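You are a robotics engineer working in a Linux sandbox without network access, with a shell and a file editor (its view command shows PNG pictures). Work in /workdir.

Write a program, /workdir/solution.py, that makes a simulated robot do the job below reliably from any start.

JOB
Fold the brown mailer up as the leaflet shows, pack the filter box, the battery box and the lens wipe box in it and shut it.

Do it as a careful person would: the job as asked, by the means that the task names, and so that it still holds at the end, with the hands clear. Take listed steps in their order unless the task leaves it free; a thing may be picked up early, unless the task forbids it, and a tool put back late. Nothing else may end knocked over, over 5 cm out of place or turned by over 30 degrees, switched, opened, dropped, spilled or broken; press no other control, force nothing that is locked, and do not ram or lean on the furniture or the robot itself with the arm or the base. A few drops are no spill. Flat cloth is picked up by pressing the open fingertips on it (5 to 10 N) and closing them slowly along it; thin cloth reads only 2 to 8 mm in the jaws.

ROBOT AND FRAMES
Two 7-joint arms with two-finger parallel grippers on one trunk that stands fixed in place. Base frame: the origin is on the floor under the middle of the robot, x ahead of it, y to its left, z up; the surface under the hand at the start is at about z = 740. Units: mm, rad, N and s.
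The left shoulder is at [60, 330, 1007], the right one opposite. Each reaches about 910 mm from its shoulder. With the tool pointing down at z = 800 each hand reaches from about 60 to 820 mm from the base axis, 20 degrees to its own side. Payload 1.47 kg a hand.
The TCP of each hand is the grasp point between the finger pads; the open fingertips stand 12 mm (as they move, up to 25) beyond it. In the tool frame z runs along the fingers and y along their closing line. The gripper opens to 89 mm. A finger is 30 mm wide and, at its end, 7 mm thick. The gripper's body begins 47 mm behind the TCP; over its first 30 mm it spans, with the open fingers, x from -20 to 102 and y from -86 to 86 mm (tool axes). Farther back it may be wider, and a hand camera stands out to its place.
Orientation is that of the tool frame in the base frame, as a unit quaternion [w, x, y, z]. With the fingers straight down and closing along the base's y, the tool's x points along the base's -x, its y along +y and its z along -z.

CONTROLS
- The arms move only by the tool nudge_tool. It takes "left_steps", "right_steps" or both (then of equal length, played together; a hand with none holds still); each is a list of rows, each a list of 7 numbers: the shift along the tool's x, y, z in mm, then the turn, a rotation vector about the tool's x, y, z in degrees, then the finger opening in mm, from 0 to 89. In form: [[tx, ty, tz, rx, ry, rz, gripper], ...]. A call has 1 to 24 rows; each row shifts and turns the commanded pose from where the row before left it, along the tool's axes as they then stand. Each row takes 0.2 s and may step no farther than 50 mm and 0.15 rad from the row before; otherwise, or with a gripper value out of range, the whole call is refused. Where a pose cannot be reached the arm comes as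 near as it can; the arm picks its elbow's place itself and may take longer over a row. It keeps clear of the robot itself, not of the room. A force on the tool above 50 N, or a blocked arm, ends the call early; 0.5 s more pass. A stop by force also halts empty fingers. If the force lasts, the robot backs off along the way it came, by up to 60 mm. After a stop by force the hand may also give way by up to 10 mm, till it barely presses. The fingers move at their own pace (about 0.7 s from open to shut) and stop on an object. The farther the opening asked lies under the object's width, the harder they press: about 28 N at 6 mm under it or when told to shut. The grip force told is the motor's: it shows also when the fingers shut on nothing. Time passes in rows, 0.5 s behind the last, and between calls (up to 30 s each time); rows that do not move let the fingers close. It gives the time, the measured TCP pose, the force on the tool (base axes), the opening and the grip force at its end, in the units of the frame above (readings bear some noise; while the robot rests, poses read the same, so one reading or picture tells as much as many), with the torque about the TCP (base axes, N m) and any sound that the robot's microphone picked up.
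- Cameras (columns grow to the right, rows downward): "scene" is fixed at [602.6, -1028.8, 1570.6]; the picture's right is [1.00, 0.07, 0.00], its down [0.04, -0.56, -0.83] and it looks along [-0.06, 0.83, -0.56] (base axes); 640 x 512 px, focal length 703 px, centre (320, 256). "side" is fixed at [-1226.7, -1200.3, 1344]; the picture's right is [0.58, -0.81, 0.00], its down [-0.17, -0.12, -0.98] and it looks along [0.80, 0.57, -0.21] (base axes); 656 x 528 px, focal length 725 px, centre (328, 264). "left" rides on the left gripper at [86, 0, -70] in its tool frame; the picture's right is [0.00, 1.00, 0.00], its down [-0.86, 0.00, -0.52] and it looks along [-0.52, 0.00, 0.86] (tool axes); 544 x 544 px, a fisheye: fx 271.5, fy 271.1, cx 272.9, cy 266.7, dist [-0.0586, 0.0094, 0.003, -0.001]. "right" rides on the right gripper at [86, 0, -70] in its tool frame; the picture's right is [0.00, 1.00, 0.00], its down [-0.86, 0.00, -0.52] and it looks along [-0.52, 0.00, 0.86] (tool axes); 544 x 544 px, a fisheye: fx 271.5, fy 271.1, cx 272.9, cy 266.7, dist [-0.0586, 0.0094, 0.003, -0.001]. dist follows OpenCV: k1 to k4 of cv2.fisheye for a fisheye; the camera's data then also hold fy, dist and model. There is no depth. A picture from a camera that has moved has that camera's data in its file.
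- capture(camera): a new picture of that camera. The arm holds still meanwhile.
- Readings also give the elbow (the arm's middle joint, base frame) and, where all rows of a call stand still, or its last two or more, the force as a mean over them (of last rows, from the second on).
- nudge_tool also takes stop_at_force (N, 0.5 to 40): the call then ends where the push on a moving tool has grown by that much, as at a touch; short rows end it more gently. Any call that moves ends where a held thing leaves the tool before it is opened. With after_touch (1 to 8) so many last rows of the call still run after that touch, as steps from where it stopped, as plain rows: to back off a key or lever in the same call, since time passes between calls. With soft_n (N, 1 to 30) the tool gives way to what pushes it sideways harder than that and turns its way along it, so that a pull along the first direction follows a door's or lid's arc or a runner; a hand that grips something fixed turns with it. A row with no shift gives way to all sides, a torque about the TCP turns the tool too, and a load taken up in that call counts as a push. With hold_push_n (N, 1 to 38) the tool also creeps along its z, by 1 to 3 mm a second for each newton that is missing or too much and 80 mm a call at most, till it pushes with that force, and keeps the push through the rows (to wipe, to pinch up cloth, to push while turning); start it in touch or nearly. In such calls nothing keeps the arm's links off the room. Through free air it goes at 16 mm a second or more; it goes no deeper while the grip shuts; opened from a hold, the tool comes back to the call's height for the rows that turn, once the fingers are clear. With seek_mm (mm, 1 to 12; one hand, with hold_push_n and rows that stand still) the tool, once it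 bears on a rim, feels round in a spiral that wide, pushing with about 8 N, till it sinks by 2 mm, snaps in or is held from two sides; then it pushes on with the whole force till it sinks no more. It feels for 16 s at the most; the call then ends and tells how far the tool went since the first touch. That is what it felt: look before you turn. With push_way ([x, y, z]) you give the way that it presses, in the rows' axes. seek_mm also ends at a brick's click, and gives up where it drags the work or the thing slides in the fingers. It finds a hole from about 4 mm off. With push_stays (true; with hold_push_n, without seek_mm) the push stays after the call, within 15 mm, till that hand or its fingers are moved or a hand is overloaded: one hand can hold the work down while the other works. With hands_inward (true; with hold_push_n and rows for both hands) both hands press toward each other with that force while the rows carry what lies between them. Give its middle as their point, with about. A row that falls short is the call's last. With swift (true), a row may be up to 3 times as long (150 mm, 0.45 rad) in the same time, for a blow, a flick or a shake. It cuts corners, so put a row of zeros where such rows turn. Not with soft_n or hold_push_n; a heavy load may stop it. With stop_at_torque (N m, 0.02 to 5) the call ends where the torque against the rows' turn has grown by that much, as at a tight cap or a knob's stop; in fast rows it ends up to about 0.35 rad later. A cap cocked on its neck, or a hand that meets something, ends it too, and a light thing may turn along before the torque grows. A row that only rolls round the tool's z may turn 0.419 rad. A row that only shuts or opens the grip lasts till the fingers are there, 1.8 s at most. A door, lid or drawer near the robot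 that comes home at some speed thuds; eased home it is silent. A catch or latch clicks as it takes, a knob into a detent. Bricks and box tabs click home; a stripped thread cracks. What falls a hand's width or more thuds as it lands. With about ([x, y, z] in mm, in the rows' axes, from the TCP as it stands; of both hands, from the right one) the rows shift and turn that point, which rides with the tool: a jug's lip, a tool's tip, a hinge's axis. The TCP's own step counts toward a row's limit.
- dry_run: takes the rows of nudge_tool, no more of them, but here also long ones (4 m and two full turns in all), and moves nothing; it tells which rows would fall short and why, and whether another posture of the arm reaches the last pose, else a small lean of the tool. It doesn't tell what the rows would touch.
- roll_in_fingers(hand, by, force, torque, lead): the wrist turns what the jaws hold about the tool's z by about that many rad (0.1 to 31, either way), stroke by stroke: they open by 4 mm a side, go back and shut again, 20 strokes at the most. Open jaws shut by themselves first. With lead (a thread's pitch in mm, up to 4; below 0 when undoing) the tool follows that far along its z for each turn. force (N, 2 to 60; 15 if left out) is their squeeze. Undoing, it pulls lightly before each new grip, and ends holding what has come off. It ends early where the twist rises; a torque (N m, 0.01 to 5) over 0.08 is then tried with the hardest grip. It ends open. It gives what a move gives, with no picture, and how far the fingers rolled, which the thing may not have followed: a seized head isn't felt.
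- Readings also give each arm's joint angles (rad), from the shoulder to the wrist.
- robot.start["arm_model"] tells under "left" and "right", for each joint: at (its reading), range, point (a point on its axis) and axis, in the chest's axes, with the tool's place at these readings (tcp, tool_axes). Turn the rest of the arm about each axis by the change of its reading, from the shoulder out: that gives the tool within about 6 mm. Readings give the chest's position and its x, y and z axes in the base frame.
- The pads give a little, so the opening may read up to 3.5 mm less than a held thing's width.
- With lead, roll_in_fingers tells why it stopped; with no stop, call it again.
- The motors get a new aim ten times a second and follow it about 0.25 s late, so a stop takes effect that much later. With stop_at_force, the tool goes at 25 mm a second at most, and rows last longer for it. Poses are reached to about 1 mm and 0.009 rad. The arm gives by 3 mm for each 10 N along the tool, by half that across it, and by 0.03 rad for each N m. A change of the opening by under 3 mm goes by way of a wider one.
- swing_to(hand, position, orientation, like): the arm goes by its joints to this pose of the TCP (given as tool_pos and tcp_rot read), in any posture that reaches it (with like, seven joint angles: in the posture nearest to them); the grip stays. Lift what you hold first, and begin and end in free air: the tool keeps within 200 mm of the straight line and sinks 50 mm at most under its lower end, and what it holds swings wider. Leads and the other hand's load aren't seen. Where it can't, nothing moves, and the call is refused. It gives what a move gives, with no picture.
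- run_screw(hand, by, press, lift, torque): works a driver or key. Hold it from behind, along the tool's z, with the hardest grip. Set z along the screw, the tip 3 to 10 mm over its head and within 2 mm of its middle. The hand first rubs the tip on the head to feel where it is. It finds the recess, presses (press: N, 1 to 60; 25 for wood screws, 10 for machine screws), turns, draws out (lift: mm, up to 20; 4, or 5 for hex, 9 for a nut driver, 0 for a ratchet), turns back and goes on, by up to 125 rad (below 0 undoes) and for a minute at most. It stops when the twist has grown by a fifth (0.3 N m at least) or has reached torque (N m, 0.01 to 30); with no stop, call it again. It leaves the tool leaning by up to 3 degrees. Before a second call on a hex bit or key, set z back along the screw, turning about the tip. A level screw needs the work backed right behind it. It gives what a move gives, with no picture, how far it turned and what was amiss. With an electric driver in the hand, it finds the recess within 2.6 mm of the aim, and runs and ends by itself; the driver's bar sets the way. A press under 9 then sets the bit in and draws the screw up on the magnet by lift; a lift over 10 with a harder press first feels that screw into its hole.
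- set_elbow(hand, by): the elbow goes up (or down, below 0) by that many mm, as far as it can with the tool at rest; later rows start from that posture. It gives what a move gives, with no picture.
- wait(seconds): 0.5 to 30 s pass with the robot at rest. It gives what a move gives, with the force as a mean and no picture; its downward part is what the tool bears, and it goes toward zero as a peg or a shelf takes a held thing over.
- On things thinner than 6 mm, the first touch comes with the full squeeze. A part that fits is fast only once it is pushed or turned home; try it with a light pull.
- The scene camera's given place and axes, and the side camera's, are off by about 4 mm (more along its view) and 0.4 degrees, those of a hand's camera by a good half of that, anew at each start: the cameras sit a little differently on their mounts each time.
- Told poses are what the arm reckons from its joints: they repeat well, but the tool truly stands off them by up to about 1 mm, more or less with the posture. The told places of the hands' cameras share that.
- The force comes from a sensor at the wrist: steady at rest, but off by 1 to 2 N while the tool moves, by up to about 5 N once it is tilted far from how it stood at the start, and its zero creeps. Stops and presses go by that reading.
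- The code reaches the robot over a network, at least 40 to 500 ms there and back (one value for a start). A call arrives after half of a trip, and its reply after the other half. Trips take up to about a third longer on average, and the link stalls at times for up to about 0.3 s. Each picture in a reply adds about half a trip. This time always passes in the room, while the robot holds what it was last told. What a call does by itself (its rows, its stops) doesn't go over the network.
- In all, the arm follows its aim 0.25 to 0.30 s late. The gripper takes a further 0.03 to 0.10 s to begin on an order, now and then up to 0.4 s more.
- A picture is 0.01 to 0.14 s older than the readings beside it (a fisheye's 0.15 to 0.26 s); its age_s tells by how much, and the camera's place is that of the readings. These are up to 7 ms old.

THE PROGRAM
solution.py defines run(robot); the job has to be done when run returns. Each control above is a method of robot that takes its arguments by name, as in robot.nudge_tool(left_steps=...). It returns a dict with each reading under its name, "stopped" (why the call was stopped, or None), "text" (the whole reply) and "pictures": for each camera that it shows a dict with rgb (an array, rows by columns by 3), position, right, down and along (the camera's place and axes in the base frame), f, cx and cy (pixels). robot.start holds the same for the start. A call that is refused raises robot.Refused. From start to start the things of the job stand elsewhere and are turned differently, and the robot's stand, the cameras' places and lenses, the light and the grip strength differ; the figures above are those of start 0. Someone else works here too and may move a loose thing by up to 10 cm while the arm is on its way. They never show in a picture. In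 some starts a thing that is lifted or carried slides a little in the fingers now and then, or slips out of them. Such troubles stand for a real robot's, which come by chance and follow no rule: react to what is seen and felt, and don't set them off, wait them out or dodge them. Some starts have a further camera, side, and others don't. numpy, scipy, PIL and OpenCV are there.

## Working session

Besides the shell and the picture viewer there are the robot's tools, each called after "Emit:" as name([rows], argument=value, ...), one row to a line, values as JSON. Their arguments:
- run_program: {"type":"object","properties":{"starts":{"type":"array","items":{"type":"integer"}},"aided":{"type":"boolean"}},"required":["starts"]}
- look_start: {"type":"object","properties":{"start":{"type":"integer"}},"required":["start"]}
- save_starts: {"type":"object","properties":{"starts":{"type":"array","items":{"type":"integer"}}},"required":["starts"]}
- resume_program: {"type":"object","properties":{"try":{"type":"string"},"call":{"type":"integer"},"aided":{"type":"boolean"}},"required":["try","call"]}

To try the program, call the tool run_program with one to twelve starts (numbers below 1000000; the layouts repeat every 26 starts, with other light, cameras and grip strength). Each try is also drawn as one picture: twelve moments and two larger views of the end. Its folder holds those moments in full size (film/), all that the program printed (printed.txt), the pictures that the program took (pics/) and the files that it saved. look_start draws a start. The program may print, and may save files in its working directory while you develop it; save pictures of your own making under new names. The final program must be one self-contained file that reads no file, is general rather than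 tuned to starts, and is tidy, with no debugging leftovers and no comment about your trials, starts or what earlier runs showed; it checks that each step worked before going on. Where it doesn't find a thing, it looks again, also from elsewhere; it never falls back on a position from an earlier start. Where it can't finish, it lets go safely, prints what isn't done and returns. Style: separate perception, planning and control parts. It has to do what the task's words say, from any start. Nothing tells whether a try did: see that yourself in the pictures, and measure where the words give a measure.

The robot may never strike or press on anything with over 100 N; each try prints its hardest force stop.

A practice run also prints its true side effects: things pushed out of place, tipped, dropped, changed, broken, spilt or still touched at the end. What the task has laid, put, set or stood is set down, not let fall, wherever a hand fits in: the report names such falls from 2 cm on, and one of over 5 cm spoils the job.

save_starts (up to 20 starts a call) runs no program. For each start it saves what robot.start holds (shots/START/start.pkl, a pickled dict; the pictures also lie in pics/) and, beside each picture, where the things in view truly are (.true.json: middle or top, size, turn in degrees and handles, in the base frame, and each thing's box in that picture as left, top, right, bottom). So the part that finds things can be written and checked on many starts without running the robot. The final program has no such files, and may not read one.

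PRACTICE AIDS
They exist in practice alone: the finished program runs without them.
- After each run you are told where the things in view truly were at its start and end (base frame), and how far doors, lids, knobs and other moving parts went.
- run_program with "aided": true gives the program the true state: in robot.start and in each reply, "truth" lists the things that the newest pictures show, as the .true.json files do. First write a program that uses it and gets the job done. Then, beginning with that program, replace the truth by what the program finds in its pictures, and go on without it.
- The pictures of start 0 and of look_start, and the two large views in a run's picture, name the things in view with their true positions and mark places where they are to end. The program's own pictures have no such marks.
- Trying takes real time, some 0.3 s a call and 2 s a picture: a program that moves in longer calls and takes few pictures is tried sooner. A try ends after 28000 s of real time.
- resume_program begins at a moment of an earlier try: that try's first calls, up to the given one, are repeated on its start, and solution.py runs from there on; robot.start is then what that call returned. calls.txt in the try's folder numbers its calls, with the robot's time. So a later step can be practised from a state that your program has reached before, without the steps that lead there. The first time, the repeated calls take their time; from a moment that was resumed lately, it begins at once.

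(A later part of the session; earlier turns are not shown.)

```bash
cd /workdir && wc -l src/*.py && cat src/d_plan.py
```

```text
  105 src/a_geom.py
  121 src/b_model.py
  359 src/c_see.py
  576 src/d_plan.py
  185 src/e_control.py
  690 src/f_job.py
 2036 total
# ---------------------------------------------------------------------------
# Planning
# ---------------------------------------------------------------------------
# A path is a list of (tool pose, opening). Paths for the mailer are in the mailer's frame.

CRUISE = 330.0
ELBOW_LIMIT, WRIST_LIMIT = 345.0, 385.0
ELBOW_HEIGHT, WRIST_HEIGHT = TABLE_TOP + 360, TABLE_TOP + 100
NIMBLE = 60.0
# Strains up to which an arm works at ease, and at all.
EASY, BEARABLE = 3.5, 6.0


def tool_pose(tip, back, camera, opening=0.0):
    """The tool with the middle between its fingertips at tip and its body toward back."""
    z = -unit(back)
    x = unit(camera - z * (camera @ z))
    return pose(tip - z * tip_reach(opening), np.column_stack([x, np.cross(z, x), z]))


def shifted(m, shift):
    return pose(m[:3, 3] + shift, m[:3, :3])


def resting(m):
    """The pose raised until the corners of the shut fingertips are as high as their middle was."""
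    return shifted(m, (15 * abs(m[2, 0]) + 5 * abs(m[2, 1])) * Z)


def drawn_back(m, distance):
    return shifted(m, -distance * m[:3, 2])


def upright(m, height):
    """The pose over this one at that height, with the tool pointing down."""
    axis = np.cross(m[:3, 2], -Z)
    lean = math.degrees(math.atan2(np.linalg.norm(axis), -m[2, 2]))
    turn = spin(unit(axis), lean) if lean > 1e-3 else np.eye(3)
    return pose((m[0, 3], m[1, 3], height), turn @ m[:3, :3])


def overhead(arm, m):
    """The pose from which a hand goes down to this one: high up, upright and well within reach."""
    away = (m[:3, 3] - arm.points[0]) * (1, 1, 0)
    return upright(shifted(m, -max(0.0, 1 - 620 / np.linalg.norm(away)) * away), TABLE_TOP + CRUISE)


def steps_along(poses, step=60.0, turn=15.0):
    """Poses at about even steps through these ones."""
    dense = [poses[0]]
    for goal in poses[1:]:
        begin = dense[-1]
        distance, angle = apart(begin, goal)
        count = round(max(distance / step, angle / turn))
        dense += [blend(begin, goal, i / count) for i in range(1, count + 1)]
    return dense


def toward_wall(tool, links):
    """How far an arm with its tool and its joints at these places comes too near to the wall on the left."""
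    return max(0.0, links[2:4, 1].max() - ELBOW_LIMIT, links[4:, 1].max() - max(WRIST_LIMIT, tool[1, 3] + 10))


def strain(arm, joints, poses, enough=math.inf):
    """How badly an arm that starts at these joint angles would follow the poses."""
    worst = 0.0
    for goal in poses:
        after, miss = arm.solve(goal, joints, 12)
        margin = np.minimum(after - arm.low, arm.high - after).min()
        tool, links, jac = arm.reach(after)
        worst = max(worst, miss + 10 * max(0.0, 0.3 - margin) + 0.05 * toward_wall(tool, links)
                    + 0.02 * max(0.0, ELBOW_HEIGHT - links[3, 2]) + 0.1 * max(0.0, WRIST_HEIGHT - links[4, 2])
                    + 4 * max(0.0, np.abs(after - joints).max() - 0.4)
                    + 0.08 * max(0.0, NIMBLE - np.linalg.svd(jac, compute_uv=False)[-1])
                    + 0.2 * abs(after[2]) + 0.2 * max(0.0, abs(after[4]) - 1.5))
        if worst >= enough:
            break
        joints = after
    return worst


def swing_strain(arm, begin, end):
    """How badly an arm would swing from some joint angles to others. One that dips is taken by a detour."""
    tools, links, _ = zip(*(arm.forward(joints) for joints in np.linspace(begin, end, 7)))
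    heights, nearness = [tool[2, 3] for tool in tools], list(map(toward_wall, tools, links))
    return (0.03 * (max(nearness) - nearness[0])
            + 0.005 * max(0.0, min(heights[0], heights[-1]) - 40 - min(heights)))


def best_posture(arm, now, poses):
    """Joint angles at the first pose that are easily got to from now and suit the rest, and their strain."""
    poses, tried, best, cost = steps_along(poses), [], None, math.inf
    away = poses[0][:3, 3] - arm.points[0]
    shoulders = ((0.5, 0.0), (0.5, -0.5), (0.5, 0.5), (0.5, -1.0), (0.5, 1.0), (-0.5, 0.7), (-0.5, -0.7))
    seeds = [[math.atan2(away[1], away[0]) - twist, lean, twist, 1.9, *wrist, roll] for lean, twist in shoulders
             for wrist in ((0.0, 1.3), (1.5, -0.8), (-1.5, -0.8)) for roll in (-2.0, 0.0, 2.0)]
    for seed in [now] + seeds:
        joints, miss = arm.solve(poses[0], seed, 25)
        if miss < 1.0 and all(np.abs(joints - known).max() > 0.15 for known in tried):
            tried.append(joints)
            effort = swing_strain(arm, now, joints)
            effort += strain(arm, joints, poses, cost - effort)
            if effort < cost:
                best, cost = joints, effort
    return best, cost


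def lookout(hand, x, middle, out, outward):
    """A hand upright over the table, this far to its side of the middle, looking outward or inward."""
    side = -SIDE[hand] * Y
    return tool_pose(vec(x, middle, TABLE_TOP + CRUISE - 20) + out * side, Z, -side if outward else side, OPEN)


# The blank is slid between two shut fingertips that stand in opposite inside corners of its outline.
CAGES = [(vec(side * 159.5, 77.5, 0), vec(-side * 159.5, -77.5, 0)) for side in (1, -1)]
CAGES += [(vec(side * 95.0, 252.0, 0), vec(-side * 159.5, -77.5, 0)) for side in (1, -1)]
BLANK = np.vstack([prism.faces[0][::3] for prism in PANEL_PRISMS.values()])
# What the hands need beside the blank while they fold it.
ELBOW_ROOM = np.vstack([Area(150, 331, -130, 131).points(0, 20).reshape(-1, 3),
                        Area(-290, -189, -60, 61).points(0, 20).reshape(-1, 3)])
ITEM_RADIUS = 42.0
REACH = 700.0


def spread_out(places, points):
    """Points of the blank, for each of its places (x, y, yaw)."""
    turns = np.exp(1j * np.radians(places[:, 2:]))
    flat = (points[:, 0] + 1j * points[:, 1]) * turns + places[:, :1] + 1j * places[:, 1:2]
    return np.dstack([flat.real, flat.imag])


def place_of(frame):
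    return vec(*frame[:2, 3], yaw_of(frame))


def nearest(points, item):
    return np.linalg.norm(points - item.frame[:2, 3], axis=-1).min() - ITEM_RADIUS


def work_place(room, items):
    """Where to fold the blank: square before the robot, on the table and clear of the leaflet."""
    def cost(place):
        crowded = max(0.0, 25 - TABLE.look_up(room.leaflet, spread_out(place[None], BLANK)).min())
        needed = spread_out(place[None], np.vstack([BLANK, ELBOW_ROOM]))
        return (20 * crowded + abs(place[0] - 500) + abs(place[1] + 20)
                + 25 * sum(nearest(needed, item) < 15 for item in items.values()))
    closest = max(465.0, room.edge + 108)
    places = [vec(x, y, -90) for x in np.arange(closest, max(closest, 530) + 1, 10) for y in range(-120, 11, 10)]
    return min(places, key=cost)


def cage_slack(room, shoulders, places, cage):
    """For each step between the blank's places, the margin by which both hands can stand in these corners."""
    tips = spread_out(places, np.array(cage))
    tips = np.take_along_axis(tips, np.argsort(-tips[:, :, 1:], axis=1), axis=1)
    span = tips[:, 0] - tips[:, 1]
    slack = np.min([(2.3 * span[:, 1] - np.abs(span[:, 0])) / 4, tips[..., 0].min(axis=1) - room.edge - 6,
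                    REACH + 15 - np.linalg.norm(tips - shoulders, axis=2).max(axis=1),
                    TABLE.look_up(room.leaflet, tips).min(axis=1) - 35], axis=0)
    return np.minimum(slack[:-1], slack[1:])


def between(stops):
    """Places of the blank at short steps through these ones."""
    places = [stops[0][None]]
    for begin, end in zip(stops, stops[1:]):
        count = math.ceil(max(np.linalg.norm((end - begin)[:2]) / 15, abs(end - begin)[2] / 4))
        places.append(np.linspace(begin, end, count + 1)[1:])
    return np.vstack(places)


def slide_route(room, shoulders, begin, goal, items):
    """The blank's places on its way to the goal."""
    turn = wrap(goal[2] - begin[2])
    first = spread_out(begin[None], BLANK)[0]
    margin = min(15.0, TABLE.look_up(room.leaflet, first).min() - 3)

    def cost(places):
        swept = spread_out(places, BLANK)
        middle = spread_out(places, vec(0, 45, 0)[None])[:, 0]
        slack = np.max([cage_slack(room, shoulders, places, cage) for cage in CAGES], axis=0)
        faults = (max(0.0, margin - TABLE.look_up(room.leaflet, swept).min())
                  + max(0.0, swept[..., 1].max() - max(LEFT_LIMIT, first[:, 1].max()))
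                  + max(0.0, min(220.0, first[:, 0].min()) - swept[..., 0].min())
                  + max(0.0, room.edge + 50 - middle[:, 0].min())
                  + 30 * np.sum(slack < 0))
        return (20 * faults + len(places) + np.sum(np.maximum(0, 15 - slack))
                + 15 * sum(nearest(swept, item) < 12 for item in items.values()))
    end = vec(*goal[:2], begin[2] + turn)
    routes = [between([begin, end])]
    for x in np.arange(room.edge + 80, 661, 20):
        for y in range(-220, 161, 30):
            routes += [between([begin, vec(x, y, begin[2] + early * turn), vec(x, y, end[2] - early * turn), end])
                       for early in (0.0, 0.5)]
    return min(routes, key=cost)


def first_stretch(room, shoulders, route):
    """The corners by which the blank is taken first, and the part of the route up to where others take over."""
    slacks = np.array([cage_slack(room, shoulders, route, cage) for cage in CAGES])
    runs = [int(np.argmin(np.r_[slack > 0, False])) for slack in slacks]
    best = int(np.argmax(runs))
    steps = runs[best]
    if 0 < steps < len(route) - 1:
        onward = np.delete(slacks, best, axis=0).max(axis=0)
        steps = max(range(1, steps + 1), key=lambda k: min(onward[k:steps + 1].min(), 12.0) + 0.5 * k)
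    return CAGES[best], route[:steps + 1]


def caging_path(corner, camera, route, height):
    """A shut finger closes in on a corner of the blank, goes along with it and leaves it."""
    def at(place, play):
        return on_table(*place) @ tool_pose(corner + np.sign(corner) * play + height * Z, Z, camera), 0.0
    return [at(route[0], 10.0)] + [at(place, 2.0) for place in route] + [at(route[-1], 8.0)]


def needed_space(route):
    """Points of the table that have to be free for sliding the blank along a route and folding it at the end."""
    with_fingers = np.vstack([BLANK, *(1.1 * np.array(cage) for cage in CAGES[:2])])
    return np.vstack([spread_out(route, with_fingers).reshape(-1, 2), spread_out(route[-1:], ELBOW_ROOM)[0]])


def spare_place(room, shoulder, needed, item, others):
    """A place for an item that is in the way, or None."""
    taken = np.zeros(room.within.shape, np.float32)
    cells = np.round((needed - (TABLE.x0, TABLE.y0)) / GRAIN).astype(int)
    taken[tuple(np.clip(cells, 0, np.array(taken.shape) - 1).T)] = 1
    points = TABLE.points()[..., :2]
    reach = np.linalg.norm(points - shoulder, axis=2)
    cost = (np.linalg.norm(points - item.frame[:2, 3], axis=2) + 10 * np.maximum(0, ITEM_RADIUS + 40 - distances(taken))
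            + 10 * np.maximum(0, 90 - room.leaflet) + 3 * np.maximum(0, reach - 600))
    good = (distances(taken) > ITEM_RADIUS + 22) & (room.within > 45) & (reach > 280) & (reach < REACH - 20)
    for other in others:
        good &= np.linalg.norm(points - other.frame[:2, 3], axis=2) > 105
    return points[good][np.argmin(cost[good])] if good.any() else None


class Crease:
    """A crease seen along its axis: places and tool poses at a radius and an angle from it."""

    def __init__(self, name, folds=None, along=0.0):
        self.name = name
        parent, point, axis, outline = PANELS[name]
        out = np.cross(Z, axis)
        self.reach = max((vec(*corner, 0) - vec(*point, 0)) @ out for corner in outline)
        m = panel_pose(parent, folds or {})
        self.point = carry(m, vec(*point, MID) + along * np.abs(axis))
        self.axis, self.out, self.up = (m[:3, :3] @ v for v in (axis, out, Z))

    def heading(self, angle):
        return cos(angle) * self.out + sin(angle) * self.up

    def at(self, radius, angle):
        return self.point + radius * self.heading(angle)

    def tool(self, tip, angle, camera, opening):
        return tool_pose(tip, self.heading(angle), camera, opening), opening

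    def finger(self, tip, angle, camera, opening):
        """The tool with the pad of its outer finger ending at tip."""
        return self.tool(tip + self.heading(angle + 90) * opening / 2, angle, camera, opening)


LIFT_OPENING = 40.0
LIFT_LEAN = 82.0
OVERLAP = 19.0


def lifting_path(crease, camera, drop):
    """Raises a flat panel by the friction of a pad that bears on its edge, and lets it spring back."""
    stops = [(-5, 5), (-5, 15), (-4.5, 30), (-4, 45), (-3.5, 60), (-3, 72), (-2, 55), (10, 42)]
    return [crease.finger(crease.at(crease.reach + r, a) - drop * Z, LIFT_LEAN, camera, LIFT_OPENING)
            for r, a in stops]


def shovel_path(crease, camera, lean):
    """Gets the outer finger under a slightly raised panel and takes it up until both lie parallel."""
    def under(angle, depth, gap):
        edge = crease.at(crease.reach, angle) - gap * crease.heading(lean + 90)
        return crease.finger(edge - depth * crease.heading(lean), lean, camera, LIFT_OPENING)
    return [under(33, -10, 13), under(33, OVERLAP - 3, 11), under(35, OVERLAP, 0),
            under((35 + lean) / 2, OVERLAP, 0), under(lean, OVERLAP, 0)]


def ear_grasp(wall, wall_angle, ear_angle, opening=0.0):
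    """The right hand on a wall's right ear, slanted so that it keeps off the table."""
    end, ear = END[wall], f"right {wall} ear"
    flat = tool_pose(vec(EAR_X + 36, end * (FLOOR_Y + 32), MID), vec(cos(29), end * sin(29), 0), end * Y, opening)
    return panel_pose(ear, {wall: wall_angle, ear: ear_angle}) @ flat, opening


def wall_path(wall):
    """Overbends a wall by its ear, which has to lie flat by the time the wall is upright."""
    up = [(angle, ramp(angle, (0, 90), (60, 0))) for angle in (10, 20, 30, 45, 60, 75, 90, 105, 120, 138)]
    down = [(115, 0), (90, 0), (82, 12)]
    return [ear_grasp(wall, *angles) for angles in up], [ear_grasp(wall, *angles) for angles in down]


def ear_path(hand, wall, angle):
    """Sweeps an ear of a wall that stands at this angle inward, low down and from under the lid's wing.

    It is bent so far that it springs back to square, for one that stands out wedges the side wall down."""
    mirror, with_wall = vec(SIDE[hand], END[wall], 1), panel_pose(wall, {wall: angle - 77})
    inward, last = (-0.25, (72, 44.5)) if wall == "back" else (-0.05, (71, 43))
    stops = [((146, 92), (0.75, 0.3)), ((146, 60), (0.8, 0.1)), ((133, 40), (0.75, 0.6 * inward)),
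             ((113, 29), (0.55, inward)), ((94, 29), (0.3, inward)), (last, (0.2, inward))]
    path = [(with_wall @ tool_pose(mirror * (*tip, 20), mirror * (*lean, 1), mirror * X), 0.0) for tip, lean in stops]
    return [(drawn_back(path[0][0], 70), 0.0)] + path, path[-2:-5:-1]


def squaring_path(hand):
    """A finger on the top edge of each ear draws the front and the back wall upright."""
    side = SIDE[hand]
    stops = [(100, 66), (68, 66), (63, 58), (60, 50), (57, 42), (54, 34), (51, 28), (38, 28)]
    return [(tool_pose(vec(side * 98, 0, z), vec(0, -0.06, 1), side * X, opening), opening) for z, opening in stops]


def roll_folds(hand, outer, top, inner):
    return {f"{hand} outer": outer, f"{hand} top": top, f"{hand} inner": inner}


def inner_grasp(hand, outer, inner, opening=0.0, depth=OVERLAP):
    """A hand on the free edge of its side's inner wall."""
    side = SIDE[hand]
    flat = tool_pose(vec(side * (INNER_END - depth), 0, MID), side * X, Y, opening)
    return panel_pose(f"{hand} inner", roll_folds(hand, outer, 8, inner)) @ flat, opening


def side_path(hand):
    """Stands an outer wall up by its inner wall, which has risen into the fingers as they took it."""
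    up = [(15, 54), (30, 41), (45, 28), (60, 16), (72, 7), (82, 0)]
    return ([inner_grasp(hand, *angles, depth=OVERLAP + 7) for angles in stops] for stops in (up, [(65, 14), (48, 28)]))


# The TCP's height when the palm of a straddling hand is just over the wall.
PALM_DOWN = 44.0


def straddle(hand, inner, outer, height, tilt=30.0, drop=0.0):
    """The tool over a side wall: its pads this far out, the inner one this high and the outer one lower by drop.

    It leans to the front, so that its palm can press on the wall."""
    side, opening = SIDE[hand], math.hypot(outer - inner, drop)
    tip = vec(side * (inner + outer) / 2, 12, height - drop / 2 + 15 * sin(tilt))
    back = cos(tilt) * vec(side * drop, 0, outer - inner) / opening - sin(tilt) * Y
    return tool_pose(tip, back, -Y, opening), opening


def roll_path(hand, folds):
    """One finger pushes the inner wall over, the other backs the outer wall, and they close on both."""
    if folds[f"{hand} top"] + folds[f"{hand} inner"] < 65:
        edge = carry(panel_pose(f"{hand} inner", folds), vec(SIDE[hand] * INNER_END, 0, MID))
        out, low = max(228.0, abs(edge[0]) + 25), min(85.0, edge[2] - 18)
        over = [(out, out + 60, 135, 0), (out, out + 60, low, 0), (180, 240, (low + 85) / 2, 0), (150, 210, 85, 0),
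                (100, 160, 88, 10), (62, 125, 86, 20), (55, 125, 73), (55.5, 120, 65), (57, 110, 58)]
    else:
        over = [(110, 175, 140, 15, 30), (110, 175, 100, 15, 30), (105, 165, 76, 15, 32), (80, 130, 74, 20, 26),
                (60, 107, 72, 25, 20), (56, 103, 64, 30, 10), (57, 102, 58, 30, 3)]
    over += [(60, 101, 51), (64, 100, 45)]
    down = [(68, 100, 40), (72, 100, 35), (76, 100, 30), (80, 100, 26), (85, 100, 24), (90, 100, 23)]
    return [straddle(hand, *stop) for stop in over], [straddle(hand, *stop) for stop in down]


def unroll_path(hand):
    """Lets a wall that has not locked spring open until it leaves the fingers."""
    stops = [(80, 102, 25), (68, 102, 40), (60, 104, 51), (55, 112, 58), (50, 125, 68), (48, 137, 86)]
    return [straddle(hand, *stop) for stop in stops]


def wall_hold(wall):
    """The shut fingers on the front or the back wall while that lies flat."""
    return resting(tool_pose(vec(-20, END[wall] * (FLOOR_Y + 22), CARD), Z, -X))


def floor_hold(hand):
    """The shut fingers on the floor, out of the way of the other hand's work."""
    side = SIDE[hand]
    return resting(tool_pose(vec(side * 34, -9, CARD), vec(side * sin(5), -0.03, 1), -Y))


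def rim_hold(hand):
    """The shut fingers on the back part of a side wall, leaning away from the lid."""
    side = SIDE[hand]
    return tool_pose(vec(side * 108.2, 36, RIM - 2.7), vec(side * sin(18), 0, cos(18)), side * X)


# The lid's angle at which the side walls keep the wings in.
HANDOVER = 46.0


def lid_folds(lid, **more):
    return {"front": 90, "back": 90, "lid": lid, **more}


def wing_grasp(hand, lid, wing, opening=0.0):
    """A hand on its side's wing of the lid, from above."""
    side, name = SIDE[hand], f"{hand} wing"
    flat = tool_pose(vec(side * (WING_X + 30), LID_Y + 85, MID), vec(side * sin(13), cos(13), 0), -side * X, opening)
    return panel_pose(name, {**lid_folds(lid), name: wing}) @ flat, opening


def wing_path(hand, lid, wing):
    """Turns a wing in, and lowers the lid by it until the side wall keeps it in."""
    grasp, opening = wing_grasp(hand, lid, wing, 44)
    stops = [(0, 15), (0, 30), (0, 45), (0, 60), (0, 75), (0, 88), (0, 98),
             (10, 98), (20, 98), (30, 97), (38, 94), (HANDOVER, 89)]
    return ([(drawn_back(grasp, 50), opening), (grasp, opening)],
            [wing_grasp(hand, lowered, max(wing, turned)) for lowered, turned in stops])


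def tuck_grasp(hand, lid, tuck, opening=0.0):
    """A hand on its end of the tuck flap, from the side."""
    side = SIDE[hand]
    flat = tool_pose(vec(side * 66, TUCK_Y + 40, MID), side * X, -Y, opening)
    return panel_pose("tuck", lid_folds(lid, tuck=tuck)) @ flat, opening


def tuck_path(hand, lid, tuck):
    """Takes the tuck flap from the side, sets the lid's crease by it and then bends it down."""
    grasp, opening = tuck_grasp(hand, lid, tuck, 50)
    lower = [(55, 0), (65, 0), (75, 0), (84, 0)]
    bend = [(74, 10), (65, 25), (58, 40), (54, 55), (52, 70), (52, 81)]
    return ([(drawn_back(grasp, 90), opening), (grasp, opening)],
            *([tuck_grasp(hand, *stop) for stop in stops] for stops in (lower, bend, [(54, 52)])))


def corner_grasp(hand, lid, tuck, on_lid, on_tuck, off=0.0):
    """One fingertip on the lid and one on the tuck flap, this far from the crease between them."""
    folds = lid_folds(lid, tuck=tuck)
    rear = carry(panel_pose("lid", folds), vec(0, TUCK_Y - on_lid, -off))
    front = carry(panel_pose("tuck", folds), vec(0, TUCK_Y + on_tuck, -off))
    opening = float(np.linalg.norm(front - rear))
    return tool_pose((rear + front) / 2, np.cross(front - rear, X), SIDE[hand] * X, opening), opening


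def closing_path(hand):
    """Lowers the lid while the tuck flap is bent in far enough to pass behind the front wall."""
    stops = [(48, 45, 20, 48, 8), (56, 50, 26, 47), (56, 68, 40, 44), (56, 84, 52, 40), (56, 100, 55, 37),
             (57, 114, 55, 33), (64, 114, 55, 33), (72, 113, 55, 27), (78, 90, 52, 16), (84, 50, 48, 8),
             (89, 0, 45, -8)]
    return [corner_grasp(hand, *stop) for stop in stops]


def clamp_path(wall):
    """The shut fingers come down outside the front or the back wall and close in until it stands upright."""
    end = END[wall]
    stops = [(20, 130), (20, 50), (-5, 50), (8, 50), (20, 130), (20, 160)]
    return [(tool_pose(vec(0, end * (FLOOR_Y + MID + 15 + gap), z), vec(0, -0.2 * (wall == "front"), 1), end * Y), 0.0)
            for gap, z in stops]


# How an item is gripped: how far from its middle, how far the tool leans toward its camera, and by which faces.
Grip = namedtuple("Grip", "at tilt lengthwise", defaults=[False])
PLAIN_GRIPS = [Grip(0, 10), Grip(0, -10)]
ALL_GRIPS = [grip._replace(lengthwise=lengthwise) for grip in PLAIN_GRIPS + [Grip(-4, -30), Grip(-8, -50)]
             for lengthwise in (False, True)]

# Where each item is set down in the mailer, where it is then pushed to, and how it is gripped.
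# The square one goes in last, between the others, held by its front end, where the fingers have room.
Slot = namedtuple("Slot", "x y pushed_to grip")
SLOTS = {"lens wipe box": Slot(14, 19, 54.5, Grip(0, 13)), "battery box": Slot(-26, 21, -56.5, Grip(0, 13)),
         "filter box": Slot(-2, -11, None, Grip(-22, 0))}
SKIM, CARRY = 38.0, 84.0


def slot_between(slot, neighbours):
    """The slot fitted to the widest gap between items (size, x, y), as far from the tuck flap as the fingers can go."""
    lefts, rights = zip(*sorted((x - size.width / 2, x + size.width / 2) for size, x, _ in neighbours))
    gap = max(zip((-WING_X, *rights), (*lefts, WING_X)), key=lambda gap: gap[1] - gap[0])
    front = min(y - size.length / 2 for size, _, y in neighbours)
    return slot._replace(x=float(np.clip(np.mean(gap), -18, 18)), y=float(np.clip(front - 18 - slot.grip.at, -16, -6)))


def span(size, grip):
    return size.length if grip.lengthwise else size.width


def item_grasp(size, grip):
    """The tool that grips an item, in the item's frame."""
    tip = vec(0, grip.at, max(3.8, size.height - 20) + 15 * abs(sin(grip.tilt)))
    tool = tool_pose(tip, vec(0, -sin(grip.tilt), cos(grip.tilt)), -Y, span(size, grip))
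    return pose(rotation=spin(Z, 90 * grip.lengthwise)) @ tool


def ways_round(item):
    """The item as it is seen from each side from which it can be taken across its narrow width."""
    turns = range(0, 360, 90 if item.size.width == item.size.length else 180)
    return [item.frame @ pose(rotation=spin(Z, turn)) for turn in turns]


def aside_path(item, place, yaw):
    """An item's poses to another place on the table, where it lies along that heading."""
    there = on_table(*place, yaw_of(item) + wrap(yaw - yaw_of(item), 180))
    return [item, shifted(item, SKIM * Z), shifted(there, SKIM * Z), there]


def staging_place(room, frame, side, others):
    """A place beside the folded mailer from which an item is easily put in."""
    places = [carry(frame, vec(side * x, y, 0))[:2] for x in (230, 290, 350) for y in (-20, 30, -60, 90)]
    return max(places, key=lambda place: min([TABLE.look_up(room.within, place) + 5, 55.0]
                                             + [nearest(place, other) for other in others]))


def carrying_path(frame, slot, item):
    """An item's poses from where it lies, round the upright lid and over the wall, to its slot.

    It turns so that the hand's camera never points at the arm's own shoulder, where the wrist's range ends."""
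    x, y, yaw = place_of(inverse(frame) @ item)
    side = math.copysign(1.0, x)
    yaw = -side * ((50 - side * yaw) % 360 - 50)
    beside, ready = side * max(260.0, abs(x)), -side * 35
    stops = [(x, y, yaw, 0), (x, y, yaw, SKIM), (beside, y, yaw, SKIM), (beside, (y - 25) / 2, (yaw + ready) / 2, SKIM),
             (beside, -25, ready, SKIM), (side * 180, -25, ready, SKIM), (side * 160, -25, ready, CARRY),
             (slot.x, slot.y, 0, CARRY), (slot.x, slot.y, 0, CARD)]
    return [frame @ flat_pose(*stop) for stop in stops]


# Points on the gripper, its camera and the wrist, in the tool's frame.
HALF_HAND = np.array([(0, 86, -45), (104, 16, -62), (114, 16, -88), (-58, 17, -95),
                      (42, 0, -200), (-42, 0, -200), (0, 42, -200)], float)
HAND = np.vstack([HALF_HAND, HALF_HAND * (1, -1, 1)])

# A box that a hand has to keep out of: it stands on the origin of its frame.
Block = namedtuple("Block", "frame half_width half_length height")


def item_block(item):
    return Block(item.frame, item.size.width / 2, item.size.length / 2, item.size.height)


def mailer_blocks(frame):
    """The folded mailer and its raised lid."""
    return [Block(frame, FLOOR_X + 4, FLOOR_Y + 3, RIM), Block(frame @ pose(FLOOR_Y * Y), WING_END + 3, 9, 250)]


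def crowding(room, tools, opening=0.0, blocks=()):
    """How badly a hand at these poses would crowd the leaflet or these blocks."""
    fingers = [(x, side * (opening / 2 + finger_thickness(up)), tip_reach(opening) - up)
               for x in (-15, 0, 15) for side in (1, -1) for up in (0, 20, 45)]
    points = np.vstack([carry(tool, np.vstack([HAND, fingers])) for tool in steps_along(tools, 25.0)])
    leaning = 0.3 * (points[:, 2] - TABLE_TOP)
    worst = 0.2 * max(0.0, 10 - (TABLE.look_up(room.leaflet, points) + leaning).min())
    for frame, *extent in blocks:
        depth = (extent - np.abs(carry(inverse(frame), points))).min(axis=1).max()
        worst = max(worst, 0.7 * (depth + 5))
    return worst


def dragging_path(hand, distance):
    """A hand takes its side wall from above and drags the mailer sideways."""
    def at(moved, z, opening):
        return tool_pose(vec(SIDE[hand] * EAR_X + moved, -20, z), Z, -Y, opening), opening
    return [at(0, 150, 36), at(0, RIM + 10, 36)], at(0, RIM - 16, 10)[0], [at(distance, RIM - 16, 10)[0]]


def pushing_path(slot, size, x, y, beyond=0.0):
    """The shut fingers slide an item from where it lies in the mailer to the mailer's side."""
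    side = math.copysign(1.0, slot.pushed_to)
    behind = side * (size.width / 2 + finger_thickness(size.height - 12))

    def at(middle, z):
        tip = vec(middle - behind, min(y, slot.y), z)
        return resting(tool_pose(tip, vec(0, -sin(slot.grip.tilt), cos(slot.grip.tilt)), -Y)), 0.0
    low, end = CARD + 8, slot.pushed_to + side * beyond
    return ([at(x - 7 * side, CARD + 42)], at(x - 7 * side, low)[0], [at(end, low)],
            [at(end - 8 * side, low), at(end - 8 * side, CARRY)])


def drawing_path(slot, size, x):
    """The fingers take an item that lies at the front wall by its front end, and slide it toward the lid."""
    def at(y, z):
        return pose((x, y, z)) @ item_grasp(size, Grip(0, 0))
    front, back, opening = 19 - FLOOR_Y, slot.y + slot.grip.at, size.width + 14
    return [(at(front, 2 * CARRY), opening), (at(front, CARD + 30), opening)], at(front, CARD), [(at(back, CARD), None)]
```

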